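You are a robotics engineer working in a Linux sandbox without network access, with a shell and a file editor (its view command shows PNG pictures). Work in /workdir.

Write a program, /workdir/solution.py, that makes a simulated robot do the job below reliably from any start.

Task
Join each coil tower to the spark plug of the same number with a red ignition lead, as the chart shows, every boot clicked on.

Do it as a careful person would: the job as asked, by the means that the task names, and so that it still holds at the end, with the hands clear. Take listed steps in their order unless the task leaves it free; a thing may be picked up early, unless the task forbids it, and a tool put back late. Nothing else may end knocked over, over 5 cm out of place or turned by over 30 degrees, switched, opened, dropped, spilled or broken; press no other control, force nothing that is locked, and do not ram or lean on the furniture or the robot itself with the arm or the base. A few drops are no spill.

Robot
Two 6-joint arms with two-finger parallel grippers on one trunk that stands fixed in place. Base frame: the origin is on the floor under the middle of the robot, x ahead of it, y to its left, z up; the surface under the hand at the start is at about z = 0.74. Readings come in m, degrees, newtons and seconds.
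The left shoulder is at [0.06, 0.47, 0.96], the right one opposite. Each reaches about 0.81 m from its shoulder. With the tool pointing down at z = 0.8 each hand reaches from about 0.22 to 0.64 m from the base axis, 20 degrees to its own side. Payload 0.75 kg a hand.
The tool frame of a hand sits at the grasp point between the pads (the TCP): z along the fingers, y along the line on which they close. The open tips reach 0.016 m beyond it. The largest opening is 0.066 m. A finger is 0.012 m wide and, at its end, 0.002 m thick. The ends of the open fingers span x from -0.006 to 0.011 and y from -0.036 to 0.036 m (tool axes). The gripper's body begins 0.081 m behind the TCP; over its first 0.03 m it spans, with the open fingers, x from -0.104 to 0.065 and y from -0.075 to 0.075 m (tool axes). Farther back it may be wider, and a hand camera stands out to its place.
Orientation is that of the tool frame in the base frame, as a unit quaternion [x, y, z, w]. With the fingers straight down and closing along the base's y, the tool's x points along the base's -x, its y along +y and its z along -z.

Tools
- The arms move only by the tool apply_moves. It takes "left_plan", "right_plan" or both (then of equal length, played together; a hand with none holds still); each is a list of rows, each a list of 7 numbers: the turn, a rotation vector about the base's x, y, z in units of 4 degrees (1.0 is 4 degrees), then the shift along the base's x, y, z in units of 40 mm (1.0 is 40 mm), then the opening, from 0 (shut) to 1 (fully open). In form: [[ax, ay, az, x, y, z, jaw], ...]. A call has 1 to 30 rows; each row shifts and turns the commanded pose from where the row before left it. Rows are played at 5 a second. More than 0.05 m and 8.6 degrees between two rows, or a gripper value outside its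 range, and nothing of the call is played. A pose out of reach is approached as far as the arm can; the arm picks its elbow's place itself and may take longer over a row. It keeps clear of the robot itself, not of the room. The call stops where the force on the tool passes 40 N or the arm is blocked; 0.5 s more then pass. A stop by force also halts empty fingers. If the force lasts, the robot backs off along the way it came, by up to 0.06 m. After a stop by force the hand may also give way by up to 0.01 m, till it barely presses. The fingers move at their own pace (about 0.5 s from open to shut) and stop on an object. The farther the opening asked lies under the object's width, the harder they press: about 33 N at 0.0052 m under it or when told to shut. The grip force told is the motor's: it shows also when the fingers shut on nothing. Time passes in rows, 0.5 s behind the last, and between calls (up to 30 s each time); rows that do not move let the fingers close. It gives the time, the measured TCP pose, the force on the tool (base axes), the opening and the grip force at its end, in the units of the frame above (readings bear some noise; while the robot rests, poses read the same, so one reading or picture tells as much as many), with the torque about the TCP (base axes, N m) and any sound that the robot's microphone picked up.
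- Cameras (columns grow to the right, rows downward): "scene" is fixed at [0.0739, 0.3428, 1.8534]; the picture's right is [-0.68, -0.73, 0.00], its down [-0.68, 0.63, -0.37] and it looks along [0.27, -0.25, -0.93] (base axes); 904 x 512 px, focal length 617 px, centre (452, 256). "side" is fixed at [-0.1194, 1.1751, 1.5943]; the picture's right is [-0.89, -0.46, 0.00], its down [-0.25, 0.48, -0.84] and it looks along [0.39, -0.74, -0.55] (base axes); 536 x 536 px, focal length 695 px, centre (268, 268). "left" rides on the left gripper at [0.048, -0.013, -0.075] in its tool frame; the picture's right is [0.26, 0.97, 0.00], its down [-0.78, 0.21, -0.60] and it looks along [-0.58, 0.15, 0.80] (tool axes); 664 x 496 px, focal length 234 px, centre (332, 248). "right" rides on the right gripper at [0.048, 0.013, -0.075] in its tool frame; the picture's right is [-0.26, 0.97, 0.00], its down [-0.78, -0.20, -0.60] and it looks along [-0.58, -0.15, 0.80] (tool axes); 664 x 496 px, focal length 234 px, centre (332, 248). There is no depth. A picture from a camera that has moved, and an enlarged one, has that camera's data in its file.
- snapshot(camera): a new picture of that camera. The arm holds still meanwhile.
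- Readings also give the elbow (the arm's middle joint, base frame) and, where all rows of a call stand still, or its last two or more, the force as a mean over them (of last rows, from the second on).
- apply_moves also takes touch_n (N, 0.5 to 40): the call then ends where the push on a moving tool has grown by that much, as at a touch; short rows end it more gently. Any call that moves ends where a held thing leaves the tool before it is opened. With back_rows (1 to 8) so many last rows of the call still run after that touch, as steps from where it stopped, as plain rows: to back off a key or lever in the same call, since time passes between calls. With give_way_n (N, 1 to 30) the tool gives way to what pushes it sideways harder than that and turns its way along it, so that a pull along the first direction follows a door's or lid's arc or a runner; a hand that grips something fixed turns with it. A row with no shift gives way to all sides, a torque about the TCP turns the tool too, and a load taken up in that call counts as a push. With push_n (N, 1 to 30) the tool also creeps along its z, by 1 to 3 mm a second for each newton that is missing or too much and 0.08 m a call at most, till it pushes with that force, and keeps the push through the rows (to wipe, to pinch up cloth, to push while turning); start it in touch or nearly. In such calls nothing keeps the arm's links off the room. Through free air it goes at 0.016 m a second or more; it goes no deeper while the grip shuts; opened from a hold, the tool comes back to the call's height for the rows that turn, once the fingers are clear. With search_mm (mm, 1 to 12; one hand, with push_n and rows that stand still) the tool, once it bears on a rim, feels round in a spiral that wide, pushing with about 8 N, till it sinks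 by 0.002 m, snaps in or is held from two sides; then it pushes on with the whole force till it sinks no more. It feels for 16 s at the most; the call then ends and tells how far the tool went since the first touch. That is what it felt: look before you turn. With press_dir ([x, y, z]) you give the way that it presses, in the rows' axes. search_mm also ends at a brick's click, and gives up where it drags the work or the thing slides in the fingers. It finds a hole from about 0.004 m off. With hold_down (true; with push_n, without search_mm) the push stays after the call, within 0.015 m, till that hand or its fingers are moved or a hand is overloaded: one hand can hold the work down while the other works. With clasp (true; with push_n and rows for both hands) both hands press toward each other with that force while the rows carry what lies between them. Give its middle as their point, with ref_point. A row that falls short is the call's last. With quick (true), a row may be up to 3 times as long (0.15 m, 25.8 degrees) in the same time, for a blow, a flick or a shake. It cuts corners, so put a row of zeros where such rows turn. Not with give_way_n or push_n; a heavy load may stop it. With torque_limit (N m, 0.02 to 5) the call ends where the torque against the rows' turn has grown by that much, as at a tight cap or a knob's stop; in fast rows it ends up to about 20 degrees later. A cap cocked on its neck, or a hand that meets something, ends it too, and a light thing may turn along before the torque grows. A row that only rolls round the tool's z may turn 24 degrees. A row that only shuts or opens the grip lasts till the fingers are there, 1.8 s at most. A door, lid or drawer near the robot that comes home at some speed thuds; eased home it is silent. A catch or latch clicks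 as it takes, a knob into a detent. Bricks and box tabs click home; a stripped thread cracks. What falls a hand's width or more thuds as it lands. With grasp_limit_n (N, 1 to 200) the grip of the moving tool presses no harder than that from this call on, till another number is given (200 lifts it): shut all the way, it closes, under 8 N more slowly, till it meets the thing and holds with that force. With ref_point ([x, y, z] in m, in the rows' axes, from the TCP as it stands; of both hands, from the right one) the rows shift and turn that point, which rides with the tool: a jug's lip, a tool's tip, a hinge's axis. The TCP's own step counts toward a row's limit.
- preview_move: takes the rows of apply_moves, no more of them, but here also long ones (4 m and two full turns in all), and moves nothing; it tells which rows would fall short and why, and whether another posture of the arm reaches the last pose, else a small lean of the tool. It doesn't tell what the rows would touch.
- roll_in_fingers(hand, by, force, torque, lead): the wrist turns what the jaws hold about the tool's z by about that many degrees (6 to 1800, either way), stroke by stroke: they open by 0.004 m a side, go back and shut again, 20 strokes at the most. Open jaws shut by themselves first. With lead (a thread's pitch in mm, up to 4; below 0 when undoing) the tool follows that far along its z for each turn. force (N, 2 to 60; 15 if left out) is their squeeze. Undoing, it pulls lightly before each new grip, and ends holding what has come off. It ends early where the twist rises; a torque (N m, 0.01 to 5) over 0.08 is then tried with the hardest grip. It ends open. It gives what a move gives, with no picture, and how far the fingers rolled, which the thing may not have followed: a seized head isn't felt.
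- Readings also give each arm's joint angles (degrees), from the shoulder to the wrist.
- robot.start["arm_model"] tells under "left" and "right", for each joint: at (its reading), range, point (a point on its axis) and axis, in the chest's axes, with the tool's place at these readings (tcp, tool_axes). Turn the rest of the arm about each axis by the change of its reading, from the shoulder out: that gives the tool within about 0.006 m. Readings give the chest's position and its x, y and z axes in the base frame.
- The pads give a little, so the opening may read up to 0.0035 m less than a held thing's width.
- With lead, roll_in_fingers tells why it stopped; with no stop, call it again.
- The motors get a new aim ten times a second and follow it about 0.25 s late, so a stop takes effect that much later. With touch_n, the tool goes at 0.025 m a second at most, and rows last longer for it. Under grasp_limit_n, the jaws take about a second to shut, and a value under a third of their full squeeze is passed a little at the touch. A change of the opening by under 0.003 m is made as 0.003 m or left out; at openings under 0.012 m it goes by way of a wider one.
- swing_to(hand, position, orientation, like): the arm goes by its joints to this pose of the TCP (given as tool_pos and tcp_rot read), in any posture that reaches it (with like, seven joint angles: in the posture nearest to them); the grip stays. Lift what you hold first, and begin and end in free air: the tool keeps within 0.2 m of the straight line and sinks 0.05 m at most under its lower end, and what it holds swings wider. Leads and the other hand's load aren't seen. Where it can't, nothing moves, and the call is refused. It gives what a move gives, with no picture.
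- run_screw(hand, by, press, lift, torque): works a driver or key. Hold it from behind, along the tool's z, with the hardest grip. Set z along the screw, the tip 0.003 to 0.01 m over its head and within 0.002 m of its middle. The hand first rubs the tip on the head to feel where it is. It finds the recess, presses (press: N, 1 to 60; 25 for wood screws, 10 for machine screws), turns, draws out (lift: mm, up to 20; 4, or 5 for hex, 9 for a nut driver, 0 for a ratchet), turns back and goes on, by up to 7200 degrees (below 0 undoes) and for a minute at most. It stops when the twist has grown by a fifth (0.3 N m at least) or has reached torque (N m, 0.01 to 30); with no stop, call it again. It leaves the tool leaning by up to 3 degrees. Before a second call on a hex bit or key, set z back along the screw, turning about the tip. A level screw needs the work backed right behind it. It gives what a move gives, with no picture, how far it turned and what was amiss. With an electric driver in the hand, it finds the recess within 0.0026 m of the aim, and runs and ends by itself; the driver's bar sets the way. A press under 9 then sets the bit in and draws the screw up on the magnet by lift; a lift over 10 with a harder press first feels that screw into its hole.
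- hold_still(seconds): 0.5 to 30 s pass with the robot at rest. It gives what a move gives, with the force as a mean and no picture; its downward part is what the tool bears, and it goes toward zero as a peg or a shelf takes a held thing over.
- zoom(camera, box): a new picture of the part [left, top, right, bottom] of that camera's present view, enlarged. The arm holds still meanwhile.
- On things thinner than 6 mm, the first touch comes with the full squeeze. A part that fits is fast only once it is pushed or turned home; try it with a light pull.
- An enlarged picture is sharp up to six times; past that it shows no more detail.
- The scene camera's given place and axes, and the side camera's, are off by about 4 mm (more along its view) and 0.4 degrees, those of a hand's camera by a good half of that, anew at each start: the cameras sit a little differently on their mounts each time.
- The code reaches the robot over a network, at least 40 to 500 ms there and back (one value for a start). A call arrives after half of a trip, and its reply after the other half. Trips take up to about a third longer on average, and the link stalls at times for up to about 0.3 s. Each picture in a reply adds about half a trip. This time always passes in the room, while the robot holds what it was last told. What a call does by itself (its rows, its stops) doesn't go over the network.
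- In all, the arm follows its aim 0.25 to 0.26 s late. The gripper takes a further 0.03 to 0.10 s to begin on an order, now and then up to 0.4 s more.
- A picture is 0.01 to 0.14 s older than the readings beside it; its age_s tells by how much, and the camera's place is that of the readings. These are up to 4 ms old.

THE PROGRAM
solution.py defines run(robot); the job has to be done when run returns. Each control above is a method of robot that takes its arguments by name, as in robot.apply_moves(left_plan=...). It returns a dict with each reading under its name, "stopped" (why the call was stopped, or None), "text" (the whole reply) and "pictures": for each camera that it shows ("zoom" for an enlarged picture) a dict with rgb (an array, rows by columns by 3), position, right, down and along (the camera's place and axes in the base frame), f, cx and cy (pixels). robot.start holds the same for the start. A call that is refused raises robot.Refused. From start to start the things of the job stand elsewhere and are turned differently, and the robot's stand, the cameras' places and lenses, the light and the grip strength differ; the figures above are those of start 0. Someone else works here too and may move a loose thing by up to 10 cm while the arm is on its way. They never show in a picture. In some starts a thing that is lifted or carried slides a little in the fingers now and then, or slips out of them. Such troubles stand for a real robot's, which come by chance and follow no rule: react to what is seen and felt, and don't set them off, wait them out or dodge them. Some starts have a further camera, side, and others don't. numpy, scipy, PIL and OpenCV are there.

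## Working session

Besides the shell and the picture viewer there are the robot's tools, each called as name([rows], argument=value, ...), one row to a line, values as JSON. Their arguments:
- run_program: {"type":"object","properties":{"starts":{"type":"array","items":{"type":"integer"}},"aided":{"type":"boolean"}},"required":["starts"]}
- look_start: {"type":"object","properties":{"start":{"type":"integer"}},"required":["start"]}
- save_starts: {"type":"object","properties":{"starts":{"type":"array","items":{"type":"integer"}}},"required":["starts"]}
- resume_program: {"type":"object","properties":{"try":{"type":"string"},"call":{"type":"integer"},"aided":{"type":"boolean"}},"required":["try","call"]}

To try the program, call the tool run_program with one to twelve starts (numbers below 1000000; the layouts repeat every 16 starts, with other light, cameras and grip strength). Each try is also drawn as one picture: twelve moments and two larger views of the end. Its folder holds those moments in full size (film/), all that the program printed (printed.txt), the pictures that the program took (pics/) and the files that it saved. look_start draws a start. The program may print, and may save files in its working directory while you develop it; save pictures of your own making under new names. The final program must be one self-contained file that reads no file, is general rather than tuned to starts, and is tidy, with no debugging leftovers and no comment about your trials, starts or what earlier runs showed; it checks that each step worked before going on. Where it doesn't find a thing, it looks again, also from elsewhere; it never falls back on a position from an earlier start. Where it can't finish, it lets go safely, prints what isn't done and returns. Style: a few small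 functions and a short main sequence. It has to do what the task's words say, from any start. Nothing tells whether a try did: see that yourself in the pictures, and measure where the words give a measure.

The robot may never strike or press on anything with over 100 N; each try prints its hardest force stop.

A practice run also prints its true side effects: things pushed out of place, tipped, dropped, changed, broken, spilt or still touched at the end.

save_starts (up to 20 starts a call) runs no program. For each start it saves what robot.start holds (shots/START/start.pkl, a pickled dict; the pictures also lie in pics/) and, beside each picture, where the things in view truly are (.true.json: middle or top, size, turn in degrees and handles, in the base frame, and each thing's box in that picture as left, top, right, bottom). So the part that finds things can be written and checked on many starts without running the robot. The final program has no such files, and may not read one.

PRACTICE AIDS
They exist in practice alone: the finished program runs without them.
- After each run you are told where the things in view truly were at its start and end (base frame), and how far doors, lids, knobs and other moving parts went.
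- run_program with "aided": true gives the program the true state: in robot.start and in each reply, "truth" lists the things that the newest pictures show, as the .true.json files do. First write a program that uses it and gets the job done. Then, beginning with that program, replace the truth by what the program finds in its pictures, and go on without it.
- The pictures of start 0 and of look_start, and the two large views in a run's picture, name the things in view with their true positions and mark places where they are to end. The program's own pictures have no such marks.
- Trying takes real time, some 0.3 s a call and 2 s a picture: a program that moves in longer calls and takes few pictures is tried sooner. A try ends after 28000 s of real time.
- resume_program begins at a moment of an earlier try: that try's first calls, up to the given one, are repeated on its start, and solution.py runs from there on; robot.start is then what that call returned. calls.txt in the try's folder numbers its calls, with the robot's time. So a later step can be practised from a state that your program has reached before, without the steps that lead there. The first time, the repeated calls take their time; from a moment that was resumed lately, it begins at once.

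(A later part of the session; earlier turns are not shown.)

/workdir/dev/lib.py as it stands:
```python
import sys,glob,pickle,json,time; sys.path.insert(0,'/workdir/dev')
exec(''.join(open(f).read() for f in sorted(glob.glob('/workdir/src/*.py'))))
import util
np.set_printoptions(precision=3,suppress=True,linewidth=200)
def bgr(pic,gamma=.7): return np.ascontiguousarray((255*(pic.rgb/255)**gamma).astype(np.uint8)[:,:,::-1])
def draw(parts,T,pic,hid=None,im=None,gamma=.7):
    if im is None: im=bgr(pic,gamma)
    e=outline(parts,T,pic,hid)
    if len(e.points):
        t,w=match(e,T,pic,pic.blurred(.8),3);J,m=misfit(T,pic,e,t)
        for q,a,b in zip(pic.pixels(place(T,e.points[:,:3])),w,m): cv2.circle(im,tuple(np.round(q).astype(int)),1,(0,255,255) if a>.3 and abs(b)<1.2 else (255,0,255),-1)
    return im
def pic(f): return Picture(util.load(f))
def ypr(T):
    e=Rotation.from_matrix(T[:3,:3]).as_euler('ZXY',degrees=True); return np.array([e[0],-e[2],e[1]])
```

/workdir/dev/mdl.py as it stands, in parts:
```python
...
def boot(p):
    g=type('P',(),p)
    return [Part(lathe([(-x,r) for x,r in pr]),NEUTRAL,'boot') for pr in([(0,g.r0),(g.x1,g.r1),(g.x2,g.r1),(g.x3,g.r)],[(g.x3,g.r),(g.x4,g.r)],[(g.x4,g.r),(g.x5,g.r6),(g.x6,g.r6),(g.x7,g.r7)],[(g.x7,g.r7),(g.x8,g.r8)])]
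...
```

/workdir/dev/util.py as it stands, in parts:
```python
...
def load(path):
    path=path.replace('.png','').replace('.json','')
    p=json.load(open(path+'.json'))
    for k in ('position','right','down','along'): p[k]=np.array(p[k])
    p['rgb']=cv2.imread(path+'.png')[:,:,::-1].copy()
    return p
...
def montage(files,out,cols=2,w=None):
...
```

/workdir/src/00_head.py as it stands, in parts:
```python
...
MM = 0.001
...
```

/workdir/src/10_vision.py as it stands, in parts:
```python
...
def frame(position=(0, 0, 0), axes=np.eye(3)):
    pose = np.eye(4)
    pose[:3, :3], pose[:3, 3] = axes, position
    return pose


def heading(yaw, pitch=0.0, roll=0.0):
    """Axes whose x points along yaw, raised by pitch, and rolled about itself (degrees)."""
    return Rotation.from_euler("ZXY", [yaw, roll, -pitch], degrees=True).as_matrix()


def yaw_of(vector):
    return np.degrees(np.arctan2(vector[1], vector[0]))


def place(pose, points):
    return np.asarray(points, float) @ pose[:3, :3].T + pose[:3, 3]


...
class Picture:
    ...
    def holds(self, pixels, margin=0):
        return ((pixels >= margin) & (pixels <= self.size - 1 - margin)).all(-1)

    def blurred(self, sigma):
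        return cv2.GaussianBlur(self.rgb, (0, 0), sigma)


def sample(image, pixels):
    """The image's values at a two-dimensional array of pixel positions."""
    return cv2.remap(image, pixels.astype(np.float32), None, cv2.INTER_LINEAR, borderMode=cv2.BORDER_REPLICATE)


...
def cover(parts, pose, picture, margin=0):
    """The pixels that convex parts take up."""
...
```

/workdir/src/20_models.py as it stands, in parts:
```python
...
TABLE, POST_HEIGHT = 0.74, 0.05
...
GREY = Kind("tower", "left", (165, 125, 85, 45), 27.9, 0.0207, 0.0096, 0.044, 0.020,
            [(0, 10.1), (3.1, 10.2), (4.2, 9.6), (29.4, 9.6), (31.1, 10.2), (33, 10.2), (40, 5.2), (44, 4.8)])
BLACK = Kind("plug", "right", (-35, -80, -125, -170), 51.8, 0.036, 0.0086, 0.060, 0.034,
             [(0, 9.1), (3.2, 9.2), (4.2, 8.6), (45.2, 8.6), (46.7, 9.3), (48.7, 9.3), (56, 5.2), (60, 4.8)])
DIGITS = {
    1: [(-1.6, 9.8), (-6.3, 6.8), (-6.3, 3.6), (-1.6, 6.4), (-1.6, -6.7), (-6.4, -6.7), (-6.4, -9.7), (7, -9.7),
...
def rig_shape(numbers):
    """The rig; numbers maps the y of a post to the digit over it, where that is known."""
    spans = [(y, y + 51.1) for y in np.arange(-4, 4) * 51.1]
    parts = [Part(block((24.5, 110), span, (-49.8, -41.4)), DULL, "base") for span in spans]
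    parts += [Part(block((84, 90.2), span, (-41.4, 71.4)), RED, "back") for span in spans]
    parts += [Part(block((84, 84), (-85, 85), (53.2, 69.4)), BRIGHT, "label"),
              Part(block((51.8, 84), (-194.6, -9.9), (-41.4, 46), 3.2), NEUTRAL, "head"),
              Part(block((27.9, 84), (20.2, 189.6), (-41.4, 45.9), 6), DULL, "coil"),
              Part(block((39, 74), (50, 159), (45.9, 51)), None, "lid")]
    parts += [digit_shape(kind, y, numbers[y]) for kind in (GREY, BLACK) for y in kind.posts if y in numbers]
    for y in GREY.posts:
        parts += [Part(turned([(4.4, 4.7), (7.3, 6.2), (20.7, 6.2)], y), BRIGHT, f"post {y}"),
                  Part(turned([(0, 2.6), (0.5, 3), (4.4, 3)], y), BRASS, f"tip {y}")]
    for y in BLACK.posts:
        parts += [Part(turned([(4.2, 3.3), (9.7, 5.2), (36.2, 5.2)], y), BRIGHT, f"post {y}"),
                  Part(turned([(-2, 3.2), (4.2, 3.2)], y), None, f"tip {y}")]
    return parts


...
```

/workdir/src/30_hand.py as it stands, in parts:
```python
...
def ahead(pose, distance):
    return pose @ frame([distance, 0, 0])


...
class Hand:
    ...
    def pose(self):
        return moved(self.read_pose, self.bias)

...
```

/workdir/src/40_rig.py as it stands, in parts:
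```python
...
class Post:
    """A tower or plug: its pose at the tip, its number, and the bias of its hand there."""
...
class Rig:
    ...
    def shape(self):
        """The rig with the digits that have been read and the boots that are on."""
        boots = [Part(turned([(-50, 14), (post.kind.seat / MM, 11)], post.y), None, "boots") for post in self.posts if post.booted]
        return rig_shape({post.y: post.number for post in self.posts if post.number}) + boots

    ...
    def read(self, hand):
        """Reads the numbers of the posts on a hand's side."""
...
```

```bash
cd /workdir && cat > src/50_overview.py <<'EOF'


# ---------------------------------------------------------------- the table from above

CELL, CORNER, LEAD_LEVEL = 1.5 * MM, np.array([0.1, -0.78]), TABLE + 0.007
LEAD_LENGTH, STEP = 0.49, 6 * MM
GREEN_SHARE, RED_SHARE, NEUTRAL_SHARE, LIGHT = range(4)
Boot = namedtuple("Boot", "kind pose")


def colour_layers(picture):
    """Per pixel: its shares of the table's green, of red and of neutral, and its relative brightness."""
    rgb = picture.blurred(0.8)
    hue, light = (rgb[..., 1] - rgb[..., 0]) / (rgb[..., 1] + rgb[..., 0] + 6), rgb.mean(-1)
    table = hue >= min(0.08, hue.max())
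    hue = hue / max(0.1, np.median(hue[table]))
    green, red = np.clip((hue - 0.2) / 0.45, 0, 1), np.clip((-hue - 0.7) / 1.3, 0, 1)
    return np.dstack([green, red, 1 - green - red, light / (np.median(light[table]) + 1)])


def lattice(xs, ys):
    return np.array(list(product(xs, ys)), float) * MM


def laid(points, spots):
    """Points of the plane, laid at each of many spots (x, y, yaw in radians)."""
    turned_points = (points[:, 0] + 1j * points[:, 1]) * np.exp(1j * spots[:, 2:])
    return np.dstack([turned_points.real, turned_points.imag]) + spots[:, None, :2]


class Overview:
    """A map of the table from (picture, hidden) views. What they do not show has no share of any colour."""

    def __init__(self, views, rig):
        grid = np.mgrid[:520, :1040].transpose(1, 2, 0) * CELL + CORNER
        self.layers, self.views = np.zeros((520, 1040, 4), np.float32), views
        for picture, hidden in views:
            shown = ~(hidden | cover(rig.shape(), rig.pose, picture, 2))
            pixels = picture.pixels(np.dstack([grid, np.full(grid.shape[:2], LEAD_LEVEL)]))
            fresh = picture.holds(pixels, -1) & (self.layers[..., :3].sum(-1) < 0.99)
            self.layers[fresh] = sample(colour_layers(picture) * shown[..., None], pixels)[fresh]
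        red = self.layers[..., RED_SHARE]
        self.toll = (1 - 0.6 * np.clip(1 - self.layers[..., GREEN_SHARE] - red, 0, 1)
                     - np.clip(1.15 * cv2.GaussianBlur(red, (0, 0), 1), 0, 1)).clip(0).astype(np.float32)
        self.boots = self.find_boots()

    @staticmethod
    def at(image, points):
        batches = np.array_split((points[..., ::-1] - CORNER[::-1]) / CELL, 1 + len(points) // 30000)
        return np.concatenate([sample(image, batch) for batch in batches])

    def likeness(self, kind, spots):
        """How much each spot (x, y, yaw) looks like the middle of a boot with its lead."""
        half = kind.length / 2 / MM
        length = np.linspace(11 - half, half - 3, 6)
        body, flank, stub = (self.at(self.layers, laid(points, spots)).mean(1) for points in (
            lattice(length, (-5, 0, 5)), np.r_[lattice(length, (-14, 14)), lattice([half + 5] * 2, (-4, 4))],
            lattice(-half - np.array([3, 6, 9, 12]), [0])))
        light = body[:, LIGHT] / (flank[:, LIGHT] + 0.05)
        shade = np.clip((light - 0.72) / 0.3 if kind is GREY else (0.72 - light) / 0.15, -1, 1)
        unseen = 1 - stub[:, :3].sum(1)
        return ((body[:, NEUTRAL_SHARE] + 0.3 * body[:, RED_SHARE] - body[:, GREEN_SHARE]).clip(0)
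                * (flank[:, GREEN_SHARE] + 0.7 * flank[:, RED_SHARE] + 0.5 * (1 - flank[:, :3].sum(1)))
                * (0.1 + 0.9 * stub[:, RED_SHARE] + 0.5 * unseen) * (0.75 + 0.25 * shade))

    def find_boots(self):
        """The loose boots, the clearest first."""
        solid = cv2.blur(self.layers[..., NEUTRAL_SHARE], (7, 7)) > 0.55
        solid &= (cv2.blur(self.layers[..., GREEN_SHARE], (25, 25)) > 0.2) & (cv2.blur(self.layers[..., RED_SHARE], (61, 61)) > 0.001)
        middles = np.argwhere(solid) * CELL + CORNER
        if not len(middles):
            return []
        spots = np.c_[np.repeat(middles, 48, 0), np.tile(np.radians(np.arange(48) * 7.5), len(middles))]
        scores, boots = np.array([self.likeness(kind, spots) for kind in KINDS]), []
        while scores.max() > 0.25:
            row, best = np.unravel_index(scores.argmax(), scores.shape)
            kind, (x, y, yaw) = KINDS[row], spots[best]
            note("boot", kind, spots[best], scores[:, best])  # DEV
            boots.append(Boot(kind, ahead(frame([x, y, TABLE + kind.radius], heading(np.degrees(yaw))), kind.length / 2)))
            along, across = np.abs((spots[:, :2] - [x, y]) @ heading(np.degrees(yaw))[:2, :2]).T
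            scores[:, (along < kind.length / 2 + 0.008) & (across < 0.012)] = 0
        return boots

    def tail(self, boot):
        """Where on the map a boot's lead begins, and its direction (radians)."""
        point, eye = place(boot.pose, [-boot.kind.length, 0, 0]), self.views[0][0].pose[:3, 3]
        seen = eye + (point - eye) * (LEAD_LEVEL - eye[2]) / (point[2] - eye[2])
        return np.r_[seen[:2], np.radians(yaw_of(-boot.pose[:3, 0]))]

    def follow(self, boot, length):
        """Follows a lead from its boot. Yields, step by step, the likeliest paths and their costs."""
        bends = np.radians([-28, -18, -10, -4, 0, 4, 10, 18, 28])
        start = self.tail(boot)
        paths = np.c_[laid(lattice([0], range(-4, 5, 2)), start[None])[0], np.full(5, start[2])][:, None]
        costs = np.zeros(5)
        for _ in range(int(length / STEP)):
            angles = (paths[:, -1, 2:] + bends).ravel()
            way = STEP * np.c_[np.cos(angles), np.sin(angles)]
            points = np.repeat(paths[:, -1, :2], len(bends), 0) + way
            costs = (costs[:, None] + 2.0 * bends ** 2).ravel() + self.at(self.toll, np.stack([points, points - way / 2], 1)).mean(1)
            order = costs.argsort()
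            cells = np.round(np.c_[points / (2.5 * MM), angles % (2 * np.pi) / 0.12][order]) @ [1e6, 1e3, 1]
            keep = order[np.sort(np.unique(cells, return_index=True)[1])[:1500]]
            paths = np.concatenate([paths[keep // len(bends)], np.c_[points, angles][keep, None]], 1)
            costs = costs[keep]
            yield paths, costs

    def links(self, boot, others):
        """The cost of the best path of a lead's length from a boot to each of some others."""
        best = np.full(len(others), np.inf)
        for paths, costs in self.follow(boot, 1.15 * LEAD_LENGTH):
            excess = (paths.shape[1] - 1) * STEP / LEAD_LENGTH - 1
            for index, end in enumerate(map(self.tail, others) if excess > -0.2 else ()):
                miss = norm(paths[:, -1, :2] - end[:2], axis=1) / STEP + 2 * (1 + np.cos(paths[:, -1, 2] - end[2]))
                total = costs + miss + (excess / 0.06) ** 2
                if total.min() < best[index]: self.dev[id(boot), index] = paths[total.argmin()]  # DEV
                best[index] = min(best[index], total.min())
        return best
    dev = {}  # DEV
EOF
sed -i 's/^DIGITS = {/KINDS = GREY, BLACK\nDIGITS = {/' src/20_models.py && sed -i 's/for kind in (GREY, BLACK)/for kind in KINDS/' src/20_models.py src/40_rig.py
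cat > dev/t8.py <<'EOF'
exec(open('/workdir/dev/lib.py').read())
def note(w,*a):
    if w=='boot': print('   ',a[0].name,a[1],a[2])
def mkrig(pose):
    r=Rig.__new__(Rig); r.pose=pose; r.posts=[Post(k,y,pose) for k in KINDS for y in k.posts]; return r
def paint(o):
    L=o.layers; im=np.dstack([L[...,2]*.5+.3*L[...,2]*L[...,3],L[...,0]*.4+L[...,2]*.5+.3*L[...,2]*L[...,3],L[...,1]+L[...,2]*.5+.3*L[...,2]*L[...,3]])
    im=np.ascontiguousarray((im.clip(0,1)*255).astype(np.uint8))
    c=lambda p: tuple(np.round((np.asarray(p)[:2]-CORNER)/CELL)[::-1].astype(int))
    for b in o.boots: cv2.arrowedLine(im,c(place(b.pose,[-b.kind.length,0,0])),c(b.pose[:3,3]),(255,255,0) if b.kind is GREY else (0,255,255),1)
    return im,c
if __name__=='__main__':
  ims=[]
  for run in sorted(glob.glob('runs/012_start1[678]')+glob.glob('runs/013_*')):
    r=pickle.load(open(run+'/rig.pkl','rb')); rig=mkrig(r[0] if isinstance(r,tuple) else r)
    ps=[pic(f) for f in sorted(glob.glob(run+'/pics/*_zoom.json'))[:4]]
    print(run); t=time.time(); o=Overview([(p,False) for p in ps],rig); t1=time.time()
    G=[b for b in o.boots if b.kind is GREY]; B=[b for b in o.boots if b.kind is BLACK]
    C=np.array([o.links(g,B) for g in G]); print(C.round(1), round(t1-t,1), round(time.time()-t1,1))
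    im,c=paint(o)
    for g,row in zip(G,C):
        p=o.dev[id(g),row.argmin()]; print(round((len(p)-1)*STEP,3),end=' '); cv2.polylines(im,[np.array([c(q) for q in p])],False,(255,255,255),1)
    print(); ims.append(im[::-1,::-1][100:,60:-60])
  util.montage(ims,'pics/m.png',2)
EOF
python3 dev/t8.py
```

```text
runs/012_start16
    tower [ 0.579 -0.171  6.152] [1.    0.331]
    plug [0.589 0.321 5.76 ] [0.296 1.   ]
    plug [0.595 0.571 6.021] [0.295 1.   ]
    tower [0.589 0.536 6.152] [1.    0.321]
    tower [0.625 0.375 5.76 ] [1.    0.321]
    tower [ 0.478 -0.117  5.89 ] [1.    0.317]
    plug [ 0.565 -0.234  6.152] [0.259 0.994]
    plug [ 0.427 -0.2    5.76 ] [0.332 0.915]
    tower [ 0.207 -0.04   2.094] [0.302 0.133]
[[ 78.2 113.8   1.6  18.1]
 [ 41.9   2.1 136.6 131.6]
 [  1.8  40.3  96.1  92.3]
 [ 86.8 125.6  23.9   2. ]
 [ 92.9 133.1   7.5  30.8]] 1.5 1.5
0.498 0.498 0.498 0.498 0.432 
runs/012_start17
    tower [0.439 0.108 5.76 ] [1.    0.303]
    tower [ 0.521 -0.408  0.393] [1.    0.305]
    tower [0.501 0.365 6.021] [1.    0.311]
    tower [ 0.439 -0.246  5.629] [1.    0.311]
    plug [0.477 0.303 6.021] [0.286 0.998]
    plug [ 0.394 -0.291  5.629] [0.344 0.994]
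    plug [0.397 0.058 5.76 ] [0.291 0.991]
    plug [ 0.539 -0.47   0.393] [0.362 0.966]
    tower [0.202 0.147 4.451] [0.332 0.081]
    tower [0.204 0.237 1.702] [0.323 0.141]
    tower [ 0.859 -0.455  3.142] [0.267 0.098]
[[ 42.2  58.8   2.   97. ]
 [134.3  44.2  97.6   1.8]
 [  1.9  99.3  42.6 134.3]
 [ 98.    1.9  57.   42.3]
 [ 51.8  76.6  36.3 102.9]
 [ 62.1  73.6  54.7  98. ]
 [193.7 178.8 187.7 159.6]] 1.6 2.7
0.492 0.486 0.486 0.492 0.396 0.396 0.396 
runs/012_start18
    tower [0.439 0.255 0.   ] [1.    0.283]
    plug [0.495 0.468 0.   ] [0.3   0.999]
    tower [0.499 0.532 0.131] [0.999 0.297]
    tower [ 0.606 -0.233  0.   ] [0.999 0.319]
    tower [ 0.442 -0.129  5.89 ] [0.998 0.318]
    plug [ 0.413 -0.186  5.89 ] [0.26  0.997]
    plug [ 0.594 -0.297  0.   ] [0.285 0.994]
    plug [0.427 0.191 6.152] [0.275 0.988]
    tower [0.205 0.23  1.963] [0.497 0.088]
    tower [0.207 0.261 4.058] [0.439 0.073]
    tower [ 0.204 -0.092  4.974] [0.407 0.055]
    tower [ 0.207 -0.135  4.974] [0.39  0.166]
    tower [0.207 0.183 4.974] [0.38  0.072]
    tower [ 0.208 -0.022  1.44 ] [0.376 0.097]
    tower [0.207 0.302 1.309] [0.364 0.089]
[[ 48.5  62.7  87.9   2.1]
 [  2.  108.1 129.4  46.7]
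 [ 98.7  31.6   2.2  53.2]
 [108.5   2.   36.7  61.8]
 [ 65.7  83.7  89.4  61.5]
 [ 65.2  83.   90.9  58.2]
 [109.4  27.1  29.3  71.2]
 [107.8  23.8  30.1  69. ]
 [ 48.7  85.   99.4  35.8]
 [122.7  28.1  16.1  81.1]
 [ 56.6  75.9  92.1  32.3]] 2.0 4.2
0.498 0.498 0.504 0.498 0.396 0.402 0.48 0.474 0.396 0.486 0.486 
runs/013_start20
    tower [0.612 0.448 0.   ] [1.    0.323]
    plug [ 0.442 -0.423  6.152] [0.359 1.   ]
    plug [0.603 0.385 0.   ] [0.307 0.999]
    tower [ 0.463 -0.363  6.152] [0.994 0.316]
    plug [0.53  0.304 0.262] [0.272 0.993]
    plug [ 0.567 -0.261  5.629] [0.276 0.991]
    tower [0.521 0.365 0.262] [0.917 0.298]
    tower [0.523 0.378 6.021] [0.269 0.053]
[[137.1   1.9  17.6 105.3]
 [  2.1 137.7 121.1  38.1]
 [119.8  20.1   1.9  90.8]
 [152.4  16.2  35.2 119.3]] 1.3 1.2
0.498 0.498 0.498 0.438 
runs/013_start21
    tower [0.481 0.309 0.524] [1.    0.292]
    tower [ 0.559 -0.301  0.131] [1.    0.256]
    tower [0.568 0.432 6.021] [1.  0.3]
    plug [0.507 0.25  0.524] [0.294 1.   ]
    tower [ 0.501 -0.419  0.393] [0.998 0.298]
    plug [0.545 0.371 6.021] [0.253 0.987]
    plug [ 0.56  -0.364  0.131] [0.207 0.934]
    plug [ 0.517 -0.48   0.393] [0.21  0.901]
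    tower [ 0.682 -0.228  3.142] [0.27  0.102]
[[  2.   26.1 101.1 121. ]
 [102.5 126.3   1.9  22.9]
 [ 26.8   2.  126.4 147.2]
 [122.7 147.2  22.7   1.9]
 [140.8 149.2 125.3 133.7]] 1.4 1.5
0.486 0.486 0.486 0.486 0.396 
runs/013_start22
    tower [ 0.486 -0.257  6.152] [1.    0.327]
    plug [0.418 0.166 5.76 ] [0.356 0.999]
    tower [ 0.483 -0.419  0.262] [0.999 0.331]
    plug [ 0.471 -0.318  6.152] [0.27  0.998]
    tower [0.457 0.207 5.629] [0.997 0.3  ]
    plug [0.469 0.337 0.131] [0.318 0.996]
    plug [ 0.495 -0.483  0.262] [0.27  0.991]
    tower [0.465 0.396 0.262] [0.962 0.328]
    tower [ 0.165 -0.508  1.309] [0.296 0.108]
[[ 84.1   1.7 109.1  31. ]
 [114.9  31.3 139.1   1.9]
 [  1.4  83.7   2.3 114. ]
 [  1.3  83.4   1.8 113.7]
 [219.9 140.8 247.2 115.3]] 1.7 1.9
0.498 0.504 0.498 0.486 0.408 
runs/013_start25
    tower [ 0.407 -0.234  0.524] [1.    0.316]
    tower [ 0.56  -0.372  0.131] [1.    0.305]
    plug [0.517 0.2   0.393] [0.283 1.   ]
    plug [0.631 0.325 0.524] [0.319 1.   ]
    tower [0.609 0.387 0.524] [0.999 0.331]
    plug [ 0.433 -0.296  0.524] [0.265 0.987]
    plug [ 0.564 -0.435  0.131] [0.244 0.955]
    tower [0.501 0.261 0.393] [0.887 0.248]
    tower [ 0.198 -0.306  1.833] [0.326 0.05 ]
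    tower [ 0.199 -0.41   4.712] [0.323 0.139]
[[ 84.9 109.1   2.   31.6]
 [105.9 126.8  28.7   1.9]
 [ 23.8   2.  107.  124.8]
 [  2.   26.2  83.5 105.1]
 [ 85.9 106.5  31.9  40.4]
 [ 79.2  98.3  26.6  52.5]] 2.0 2.3
0.492 0.498 0.498 0.498 0.486 0.438 
runs/013_start26
    tower [0.571 0.399 0.262] [1.    0.323]
    tower [ 0.603 -0.288  5.76 ] [0.999 0.312]
    tower [0.424 0.2   0.393] [0.999 0.301]
    plug [0.577 0.335 0.262] [0.332 0.997]
    plug [ 0.567 -0.341  5.76 ] [0.252 0.992]
    plug [ 0.457 -0.239  5.76 ] [0.342 0.982]
    tower [ 0.492 -0.169  5.89 ] [0.964 0.284]
    plug [0.444 0.138 0.393] [0.295 0.964]
    tower [0.211 0.034 4.712] [0.354 0.121]
    tower [0.213 0.129 1.44 ] [0.324 0.153]
[[  2.1 109.7  93.9  38.2]
 [ 80.7   2.1  19.7  40.8]
 [ 40.3  79.1  58.6   1.8]
 [ 88.   24.    1.8  51.9]
 [ 18.3 113.8  98.4  49.8]
 [ 43.1  84.   73.3  41.2]] 1.6 1.9
0.492 0.498 0.492 0.492 0.504 0.396 
```

View /workdir/pics/m.png

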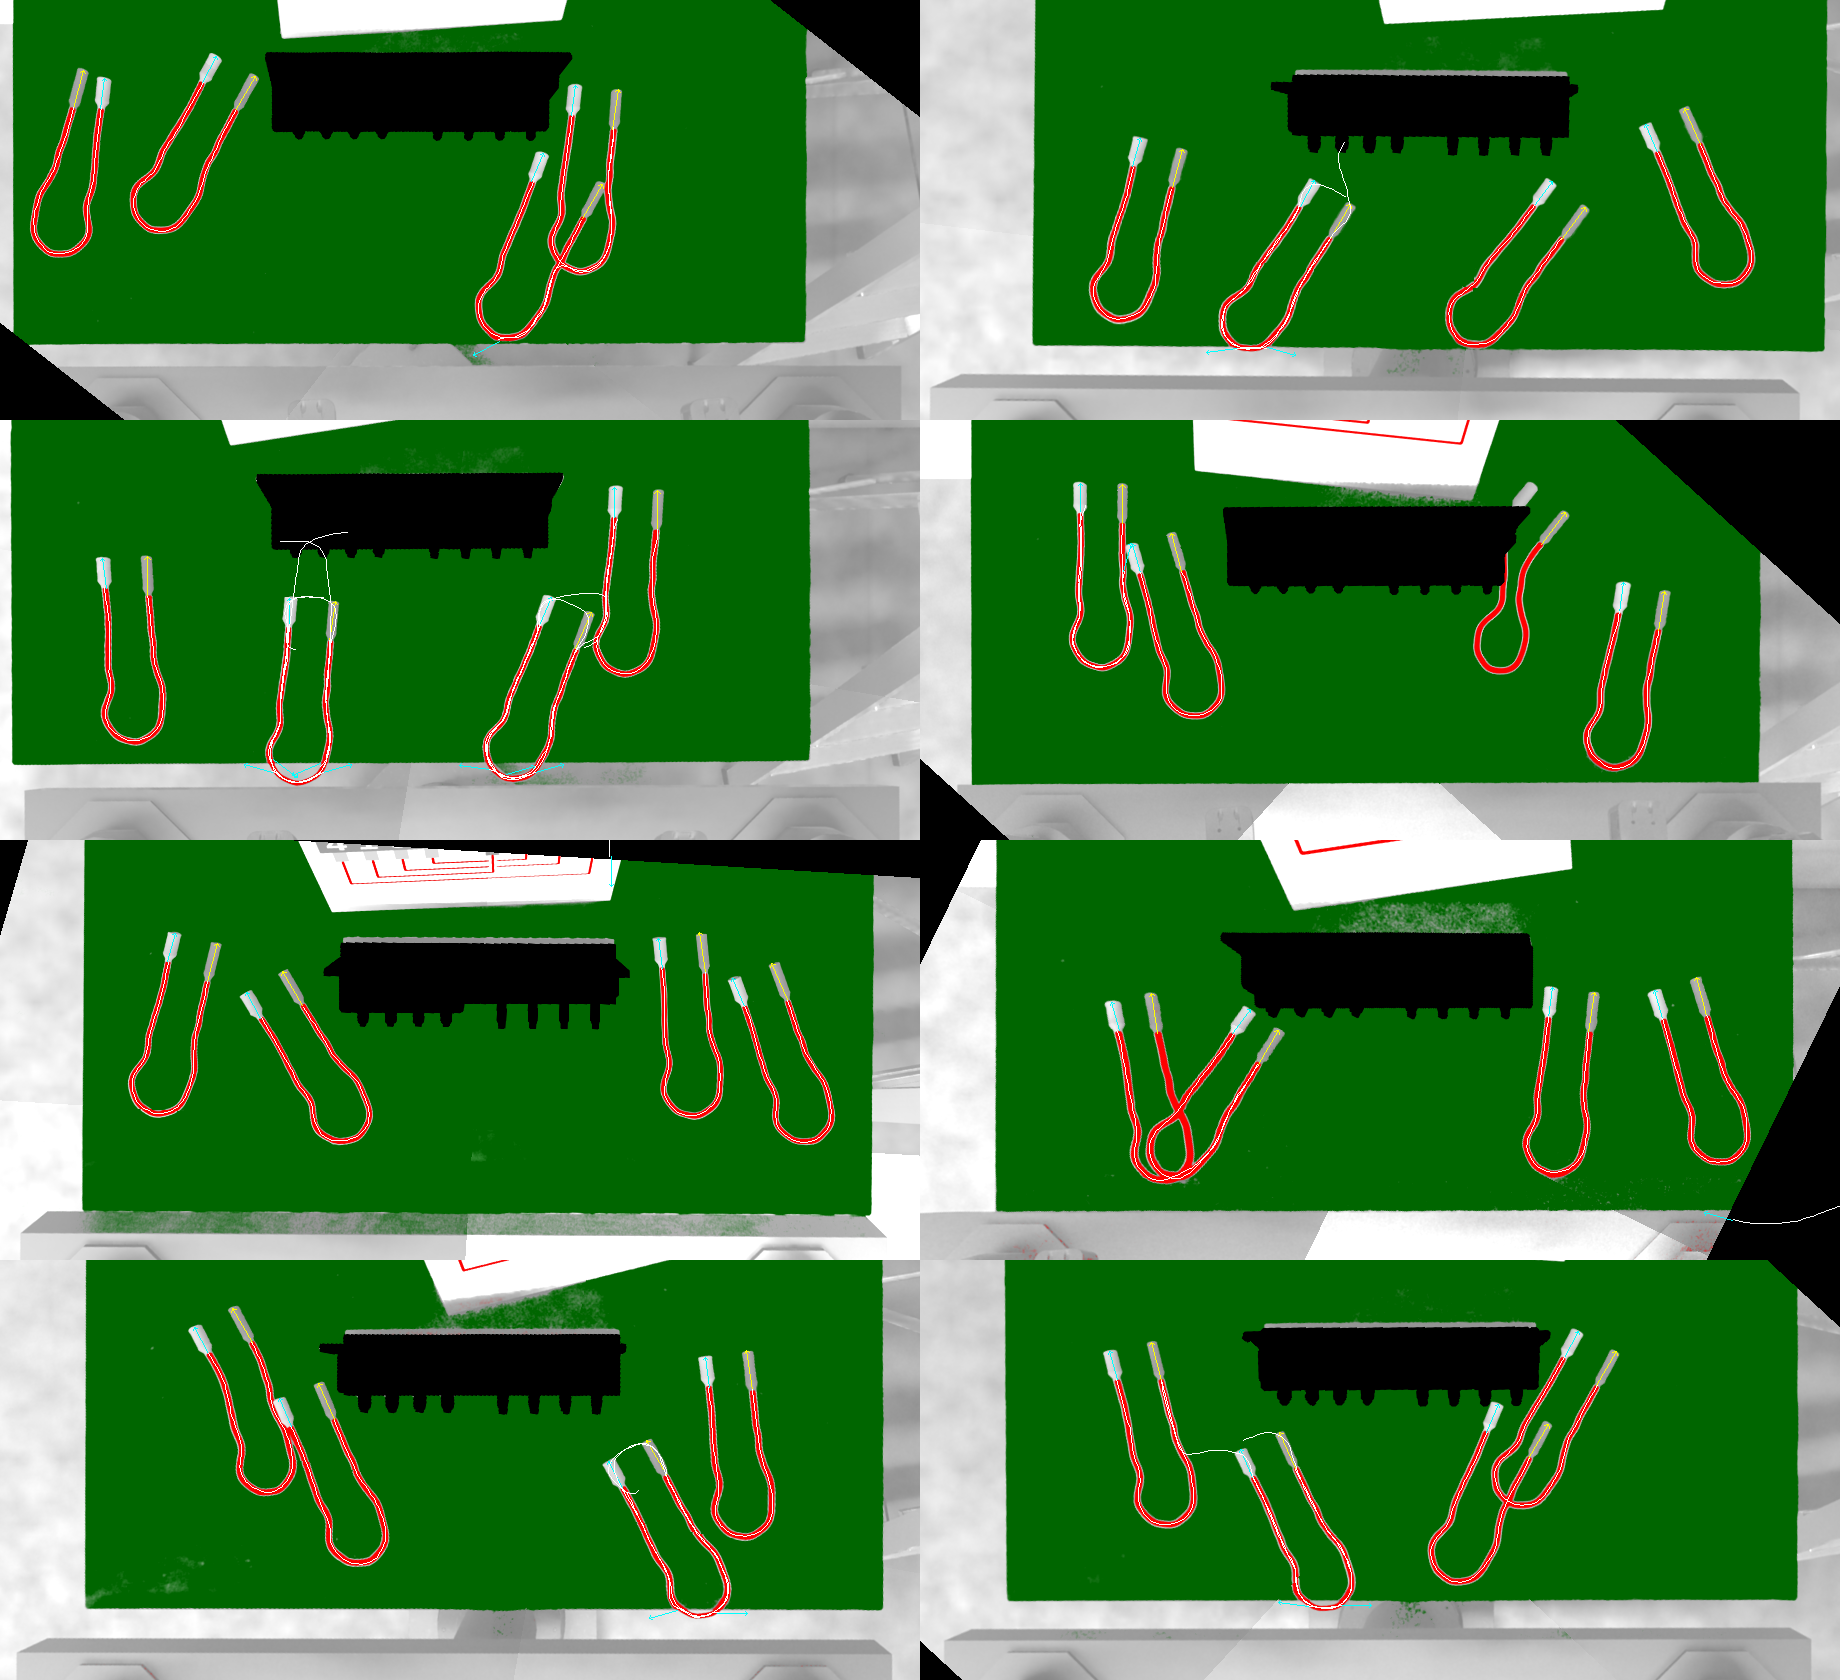

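```bash
cd /workdir
python3 - <<'EOF'
import re
s=open('/workdir/src/50_overview.py').read()
s=s.replace("LEAD_LENGTH, STEP = 0.49, 6 * MM","LEAD_LENGTH, STEP = 0.495, 6 * MM")
s=s.replace('''        self.boots = self.find_boots()
''','''        self.table = self.find_table()
        self.boots = self.find_boots()
''')
s=s.replace('''    def likeness(self''','''    def find_table(self):
        """Per cell: how far it lies within the table's edge."""
        green = cv2.erode((self.layers[..., GREEN_SHARE] > 0.8).astype(np.uint8), np.ones((9, 9), np.uint8))
        inside = np.zeros_like(green)
        if green.any():
            cv2.fillConvexPoly(inside, cv2.convexHull(cv2.findNonZero(green)), 1)
        return cv2.distanceTransform(inside, cv2.DIST_L2, 3) * np.float32(CELL)

    def likeness(self''')
s=s.replace('''        solid = cv2.blur(self.layers[..., NEUTRAL_SHARE], (7, 7)) > 0.55
        solid &= (cv2.blur(self.layers[..., GREEN_SHARE], (25, 25)) > 0.2) & (cv2.blur(self.layers[..., RED_SHARE], (61, 61)) > 0.001)
        middles = np.argwhere(solid) * CELL + CORNER
''','''        neutral, green, red = (cv2.blur(self.layers[..., layer], (size, size)) for layer, size in (
            (NEUTRAL_SHARE, 7), (GREEN_SHARE, 25), (RED_SHARE, 81)))
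        middles = np.argwhere((neutral > 0.55) & (green > 0.1) & (red > 0.001) & (self.table > 0)) * CELL + CORNER
''')
s=s.replace("while scores.max() > 0.25:","while scores.max() > 0.35:")
open('/workdir/src/50_overview.py','w').write(s)
EOF
python3 dev/t8.py | grep -v "^\[\|^ \[" | awk '{ if ($1=="tower"||$1=="plug") { if ($0 !~ /(1\. |1\.\]|0\.9|0\.88)/) print } else print }'
python3 - <<'EOF'
import pickle
log,st=pickle.load(open('/workdir/runs/013_start20/log.pkl','rb'))
print(st.keys()); print(log[0][2].keys()); print(log[0][2]['text']); print(st['arm_model']['left'])
EOF
grep -rn "preview" /workdir/dev/*.py | head
```

```text
runs/012_start16
0.498 0.498 0.498 0.498 
runs/012_start17
0.492 0.486 0.486 0.492 
runs/012_start18
0.498 0.498 0.504 0.498 
runs/013_start20
0.498 0.498 0.498 
runs/013_start21
0.492 0.486 0.486 0.486 
runs/013_start22
0.498 0.504 0.498 0.486 
runs/013_start25
0.492 0.498 0.498 0.498 
runs/013_start26
0.492 0.498 0.492 0.492 
dict_keys(['stopped', 'text', 'time_s', 'left_tool_pos', 'left_tcp_rot', 'left_force', 'left_moment', 'left_gripper_width', 'left_grasp_force', 'left_joint angles', 'left_elbow', 'right_tool_pos', 'right_tcp_rot', 'right_force', 'right_moment', 'right_gripper_width', 'right_grasp_force', 'right_joint angles', 'right_elbow', 'chest position', 'chest axes', 'truth', 'arm_model'])
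dict_keys(['stopped', 'text', 'time_s', 'left_tool_pos', 'left_tcp_rot', 'left_force', 'left_moment', 'left_gripper_width', 'left_grasp_force', 'left_joint angles', 'left_elbow', 'right_tool_pos', 'right_tcp_rot', 'right_force', 'right_moment', 'right_gripper_width', 'right_grasp_force', 'right_joint angles', 'right_elbow', "left joints allow a turn about the tool's z of", 'chest position', 'chest axes', 'truth'])
time_s: 2.5
left_tool_pos: [0.06, 0.2007, 1.0044]
left_tcp_rot: [-0.001, 0.996, -0.002, 0.094]
left_force: [0.3, -2.7, 1.8]
left_moment: [0.02, -0.03, 0.0]
left_gripper_width: 0.066
left_grasp_force: 0.1
left_joint angles: [97.9, -15.3, 0.0, 117.7, -10.8, 79.1, 100.2]
left_elbow: [0.0629, 0.4909, 1.265]
right_tool_pos: [0.3371, -0.1015, 1.0019]
right_tcp_rot: [-0.002, 1.0, -0.01, -0.006]
right_force: [2.0, 2.3, 1.2]
right_moment: [-0.01, 0.11, -0.01]
right_gripper_width: 0.066
right_grasp_force: 0.1
right_joint angles: [53.1, 21.7, 0.0, 71.2, -0.1, 88.4, 52.8]
right_elbow: [0.1599, -0.3371, 1.2169]
left joints allow a turn about the tool's z of: [270.0, -70.0]
chest position: [0.0001, -0.0001, 0.96]
chest axes: [[1.0, 0.0, 0.0], [0.0, 1.0, 0.0], [0.0, 0.0, 1.0]]
{'at': [49.88, 5.78, 0.0, 76.94, 0.0, 98.63, 49.66], 'range': [[-175.0, 175.0], [-104.0, 70.0], [0.0, 0.0], [2.0, 178.0], [-175.0, 175.0], [-105.0, 126.0], [-175.0, 175.0]], 'point': [[0.06, 0.47, -0.0481], [0.06, 0.47, 0.0], [0.06, 0.47, 0.0], [0.1176, 0.4016, 0.2925], [0.2455, 0.2499, 0.3178], [0.3094, 0.174, 0.3305], [0.3078, 0.1759, 0.2258]], 'axis': [[0.0, 0.0, -1.0], [0.7647, 0.6444, 0.0], [0.0, 0.0, 0.0], [0.7647, 0.6444, 0.0], [-0.6392, 0.7585, -0.1268], [0.7647, 0.6444, 0.0001], [0.0151, -0.018, 0.9997]], 'slides': [False, False, False, False, False, False, False], 'tcp': [0.3065, 0.1776, 0.1308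], 'tool_axes': [[-0.9999, 0.0029, 0.0144], [0.0031, 0.9998, 0.018], [-0.0143, 0.018, -0.9997]]}
/workdir/dev/e2.py:6:    print(robot.preview_move(left_plan=[[0,0,0,1,0,0,1]]*12)['text'])
```

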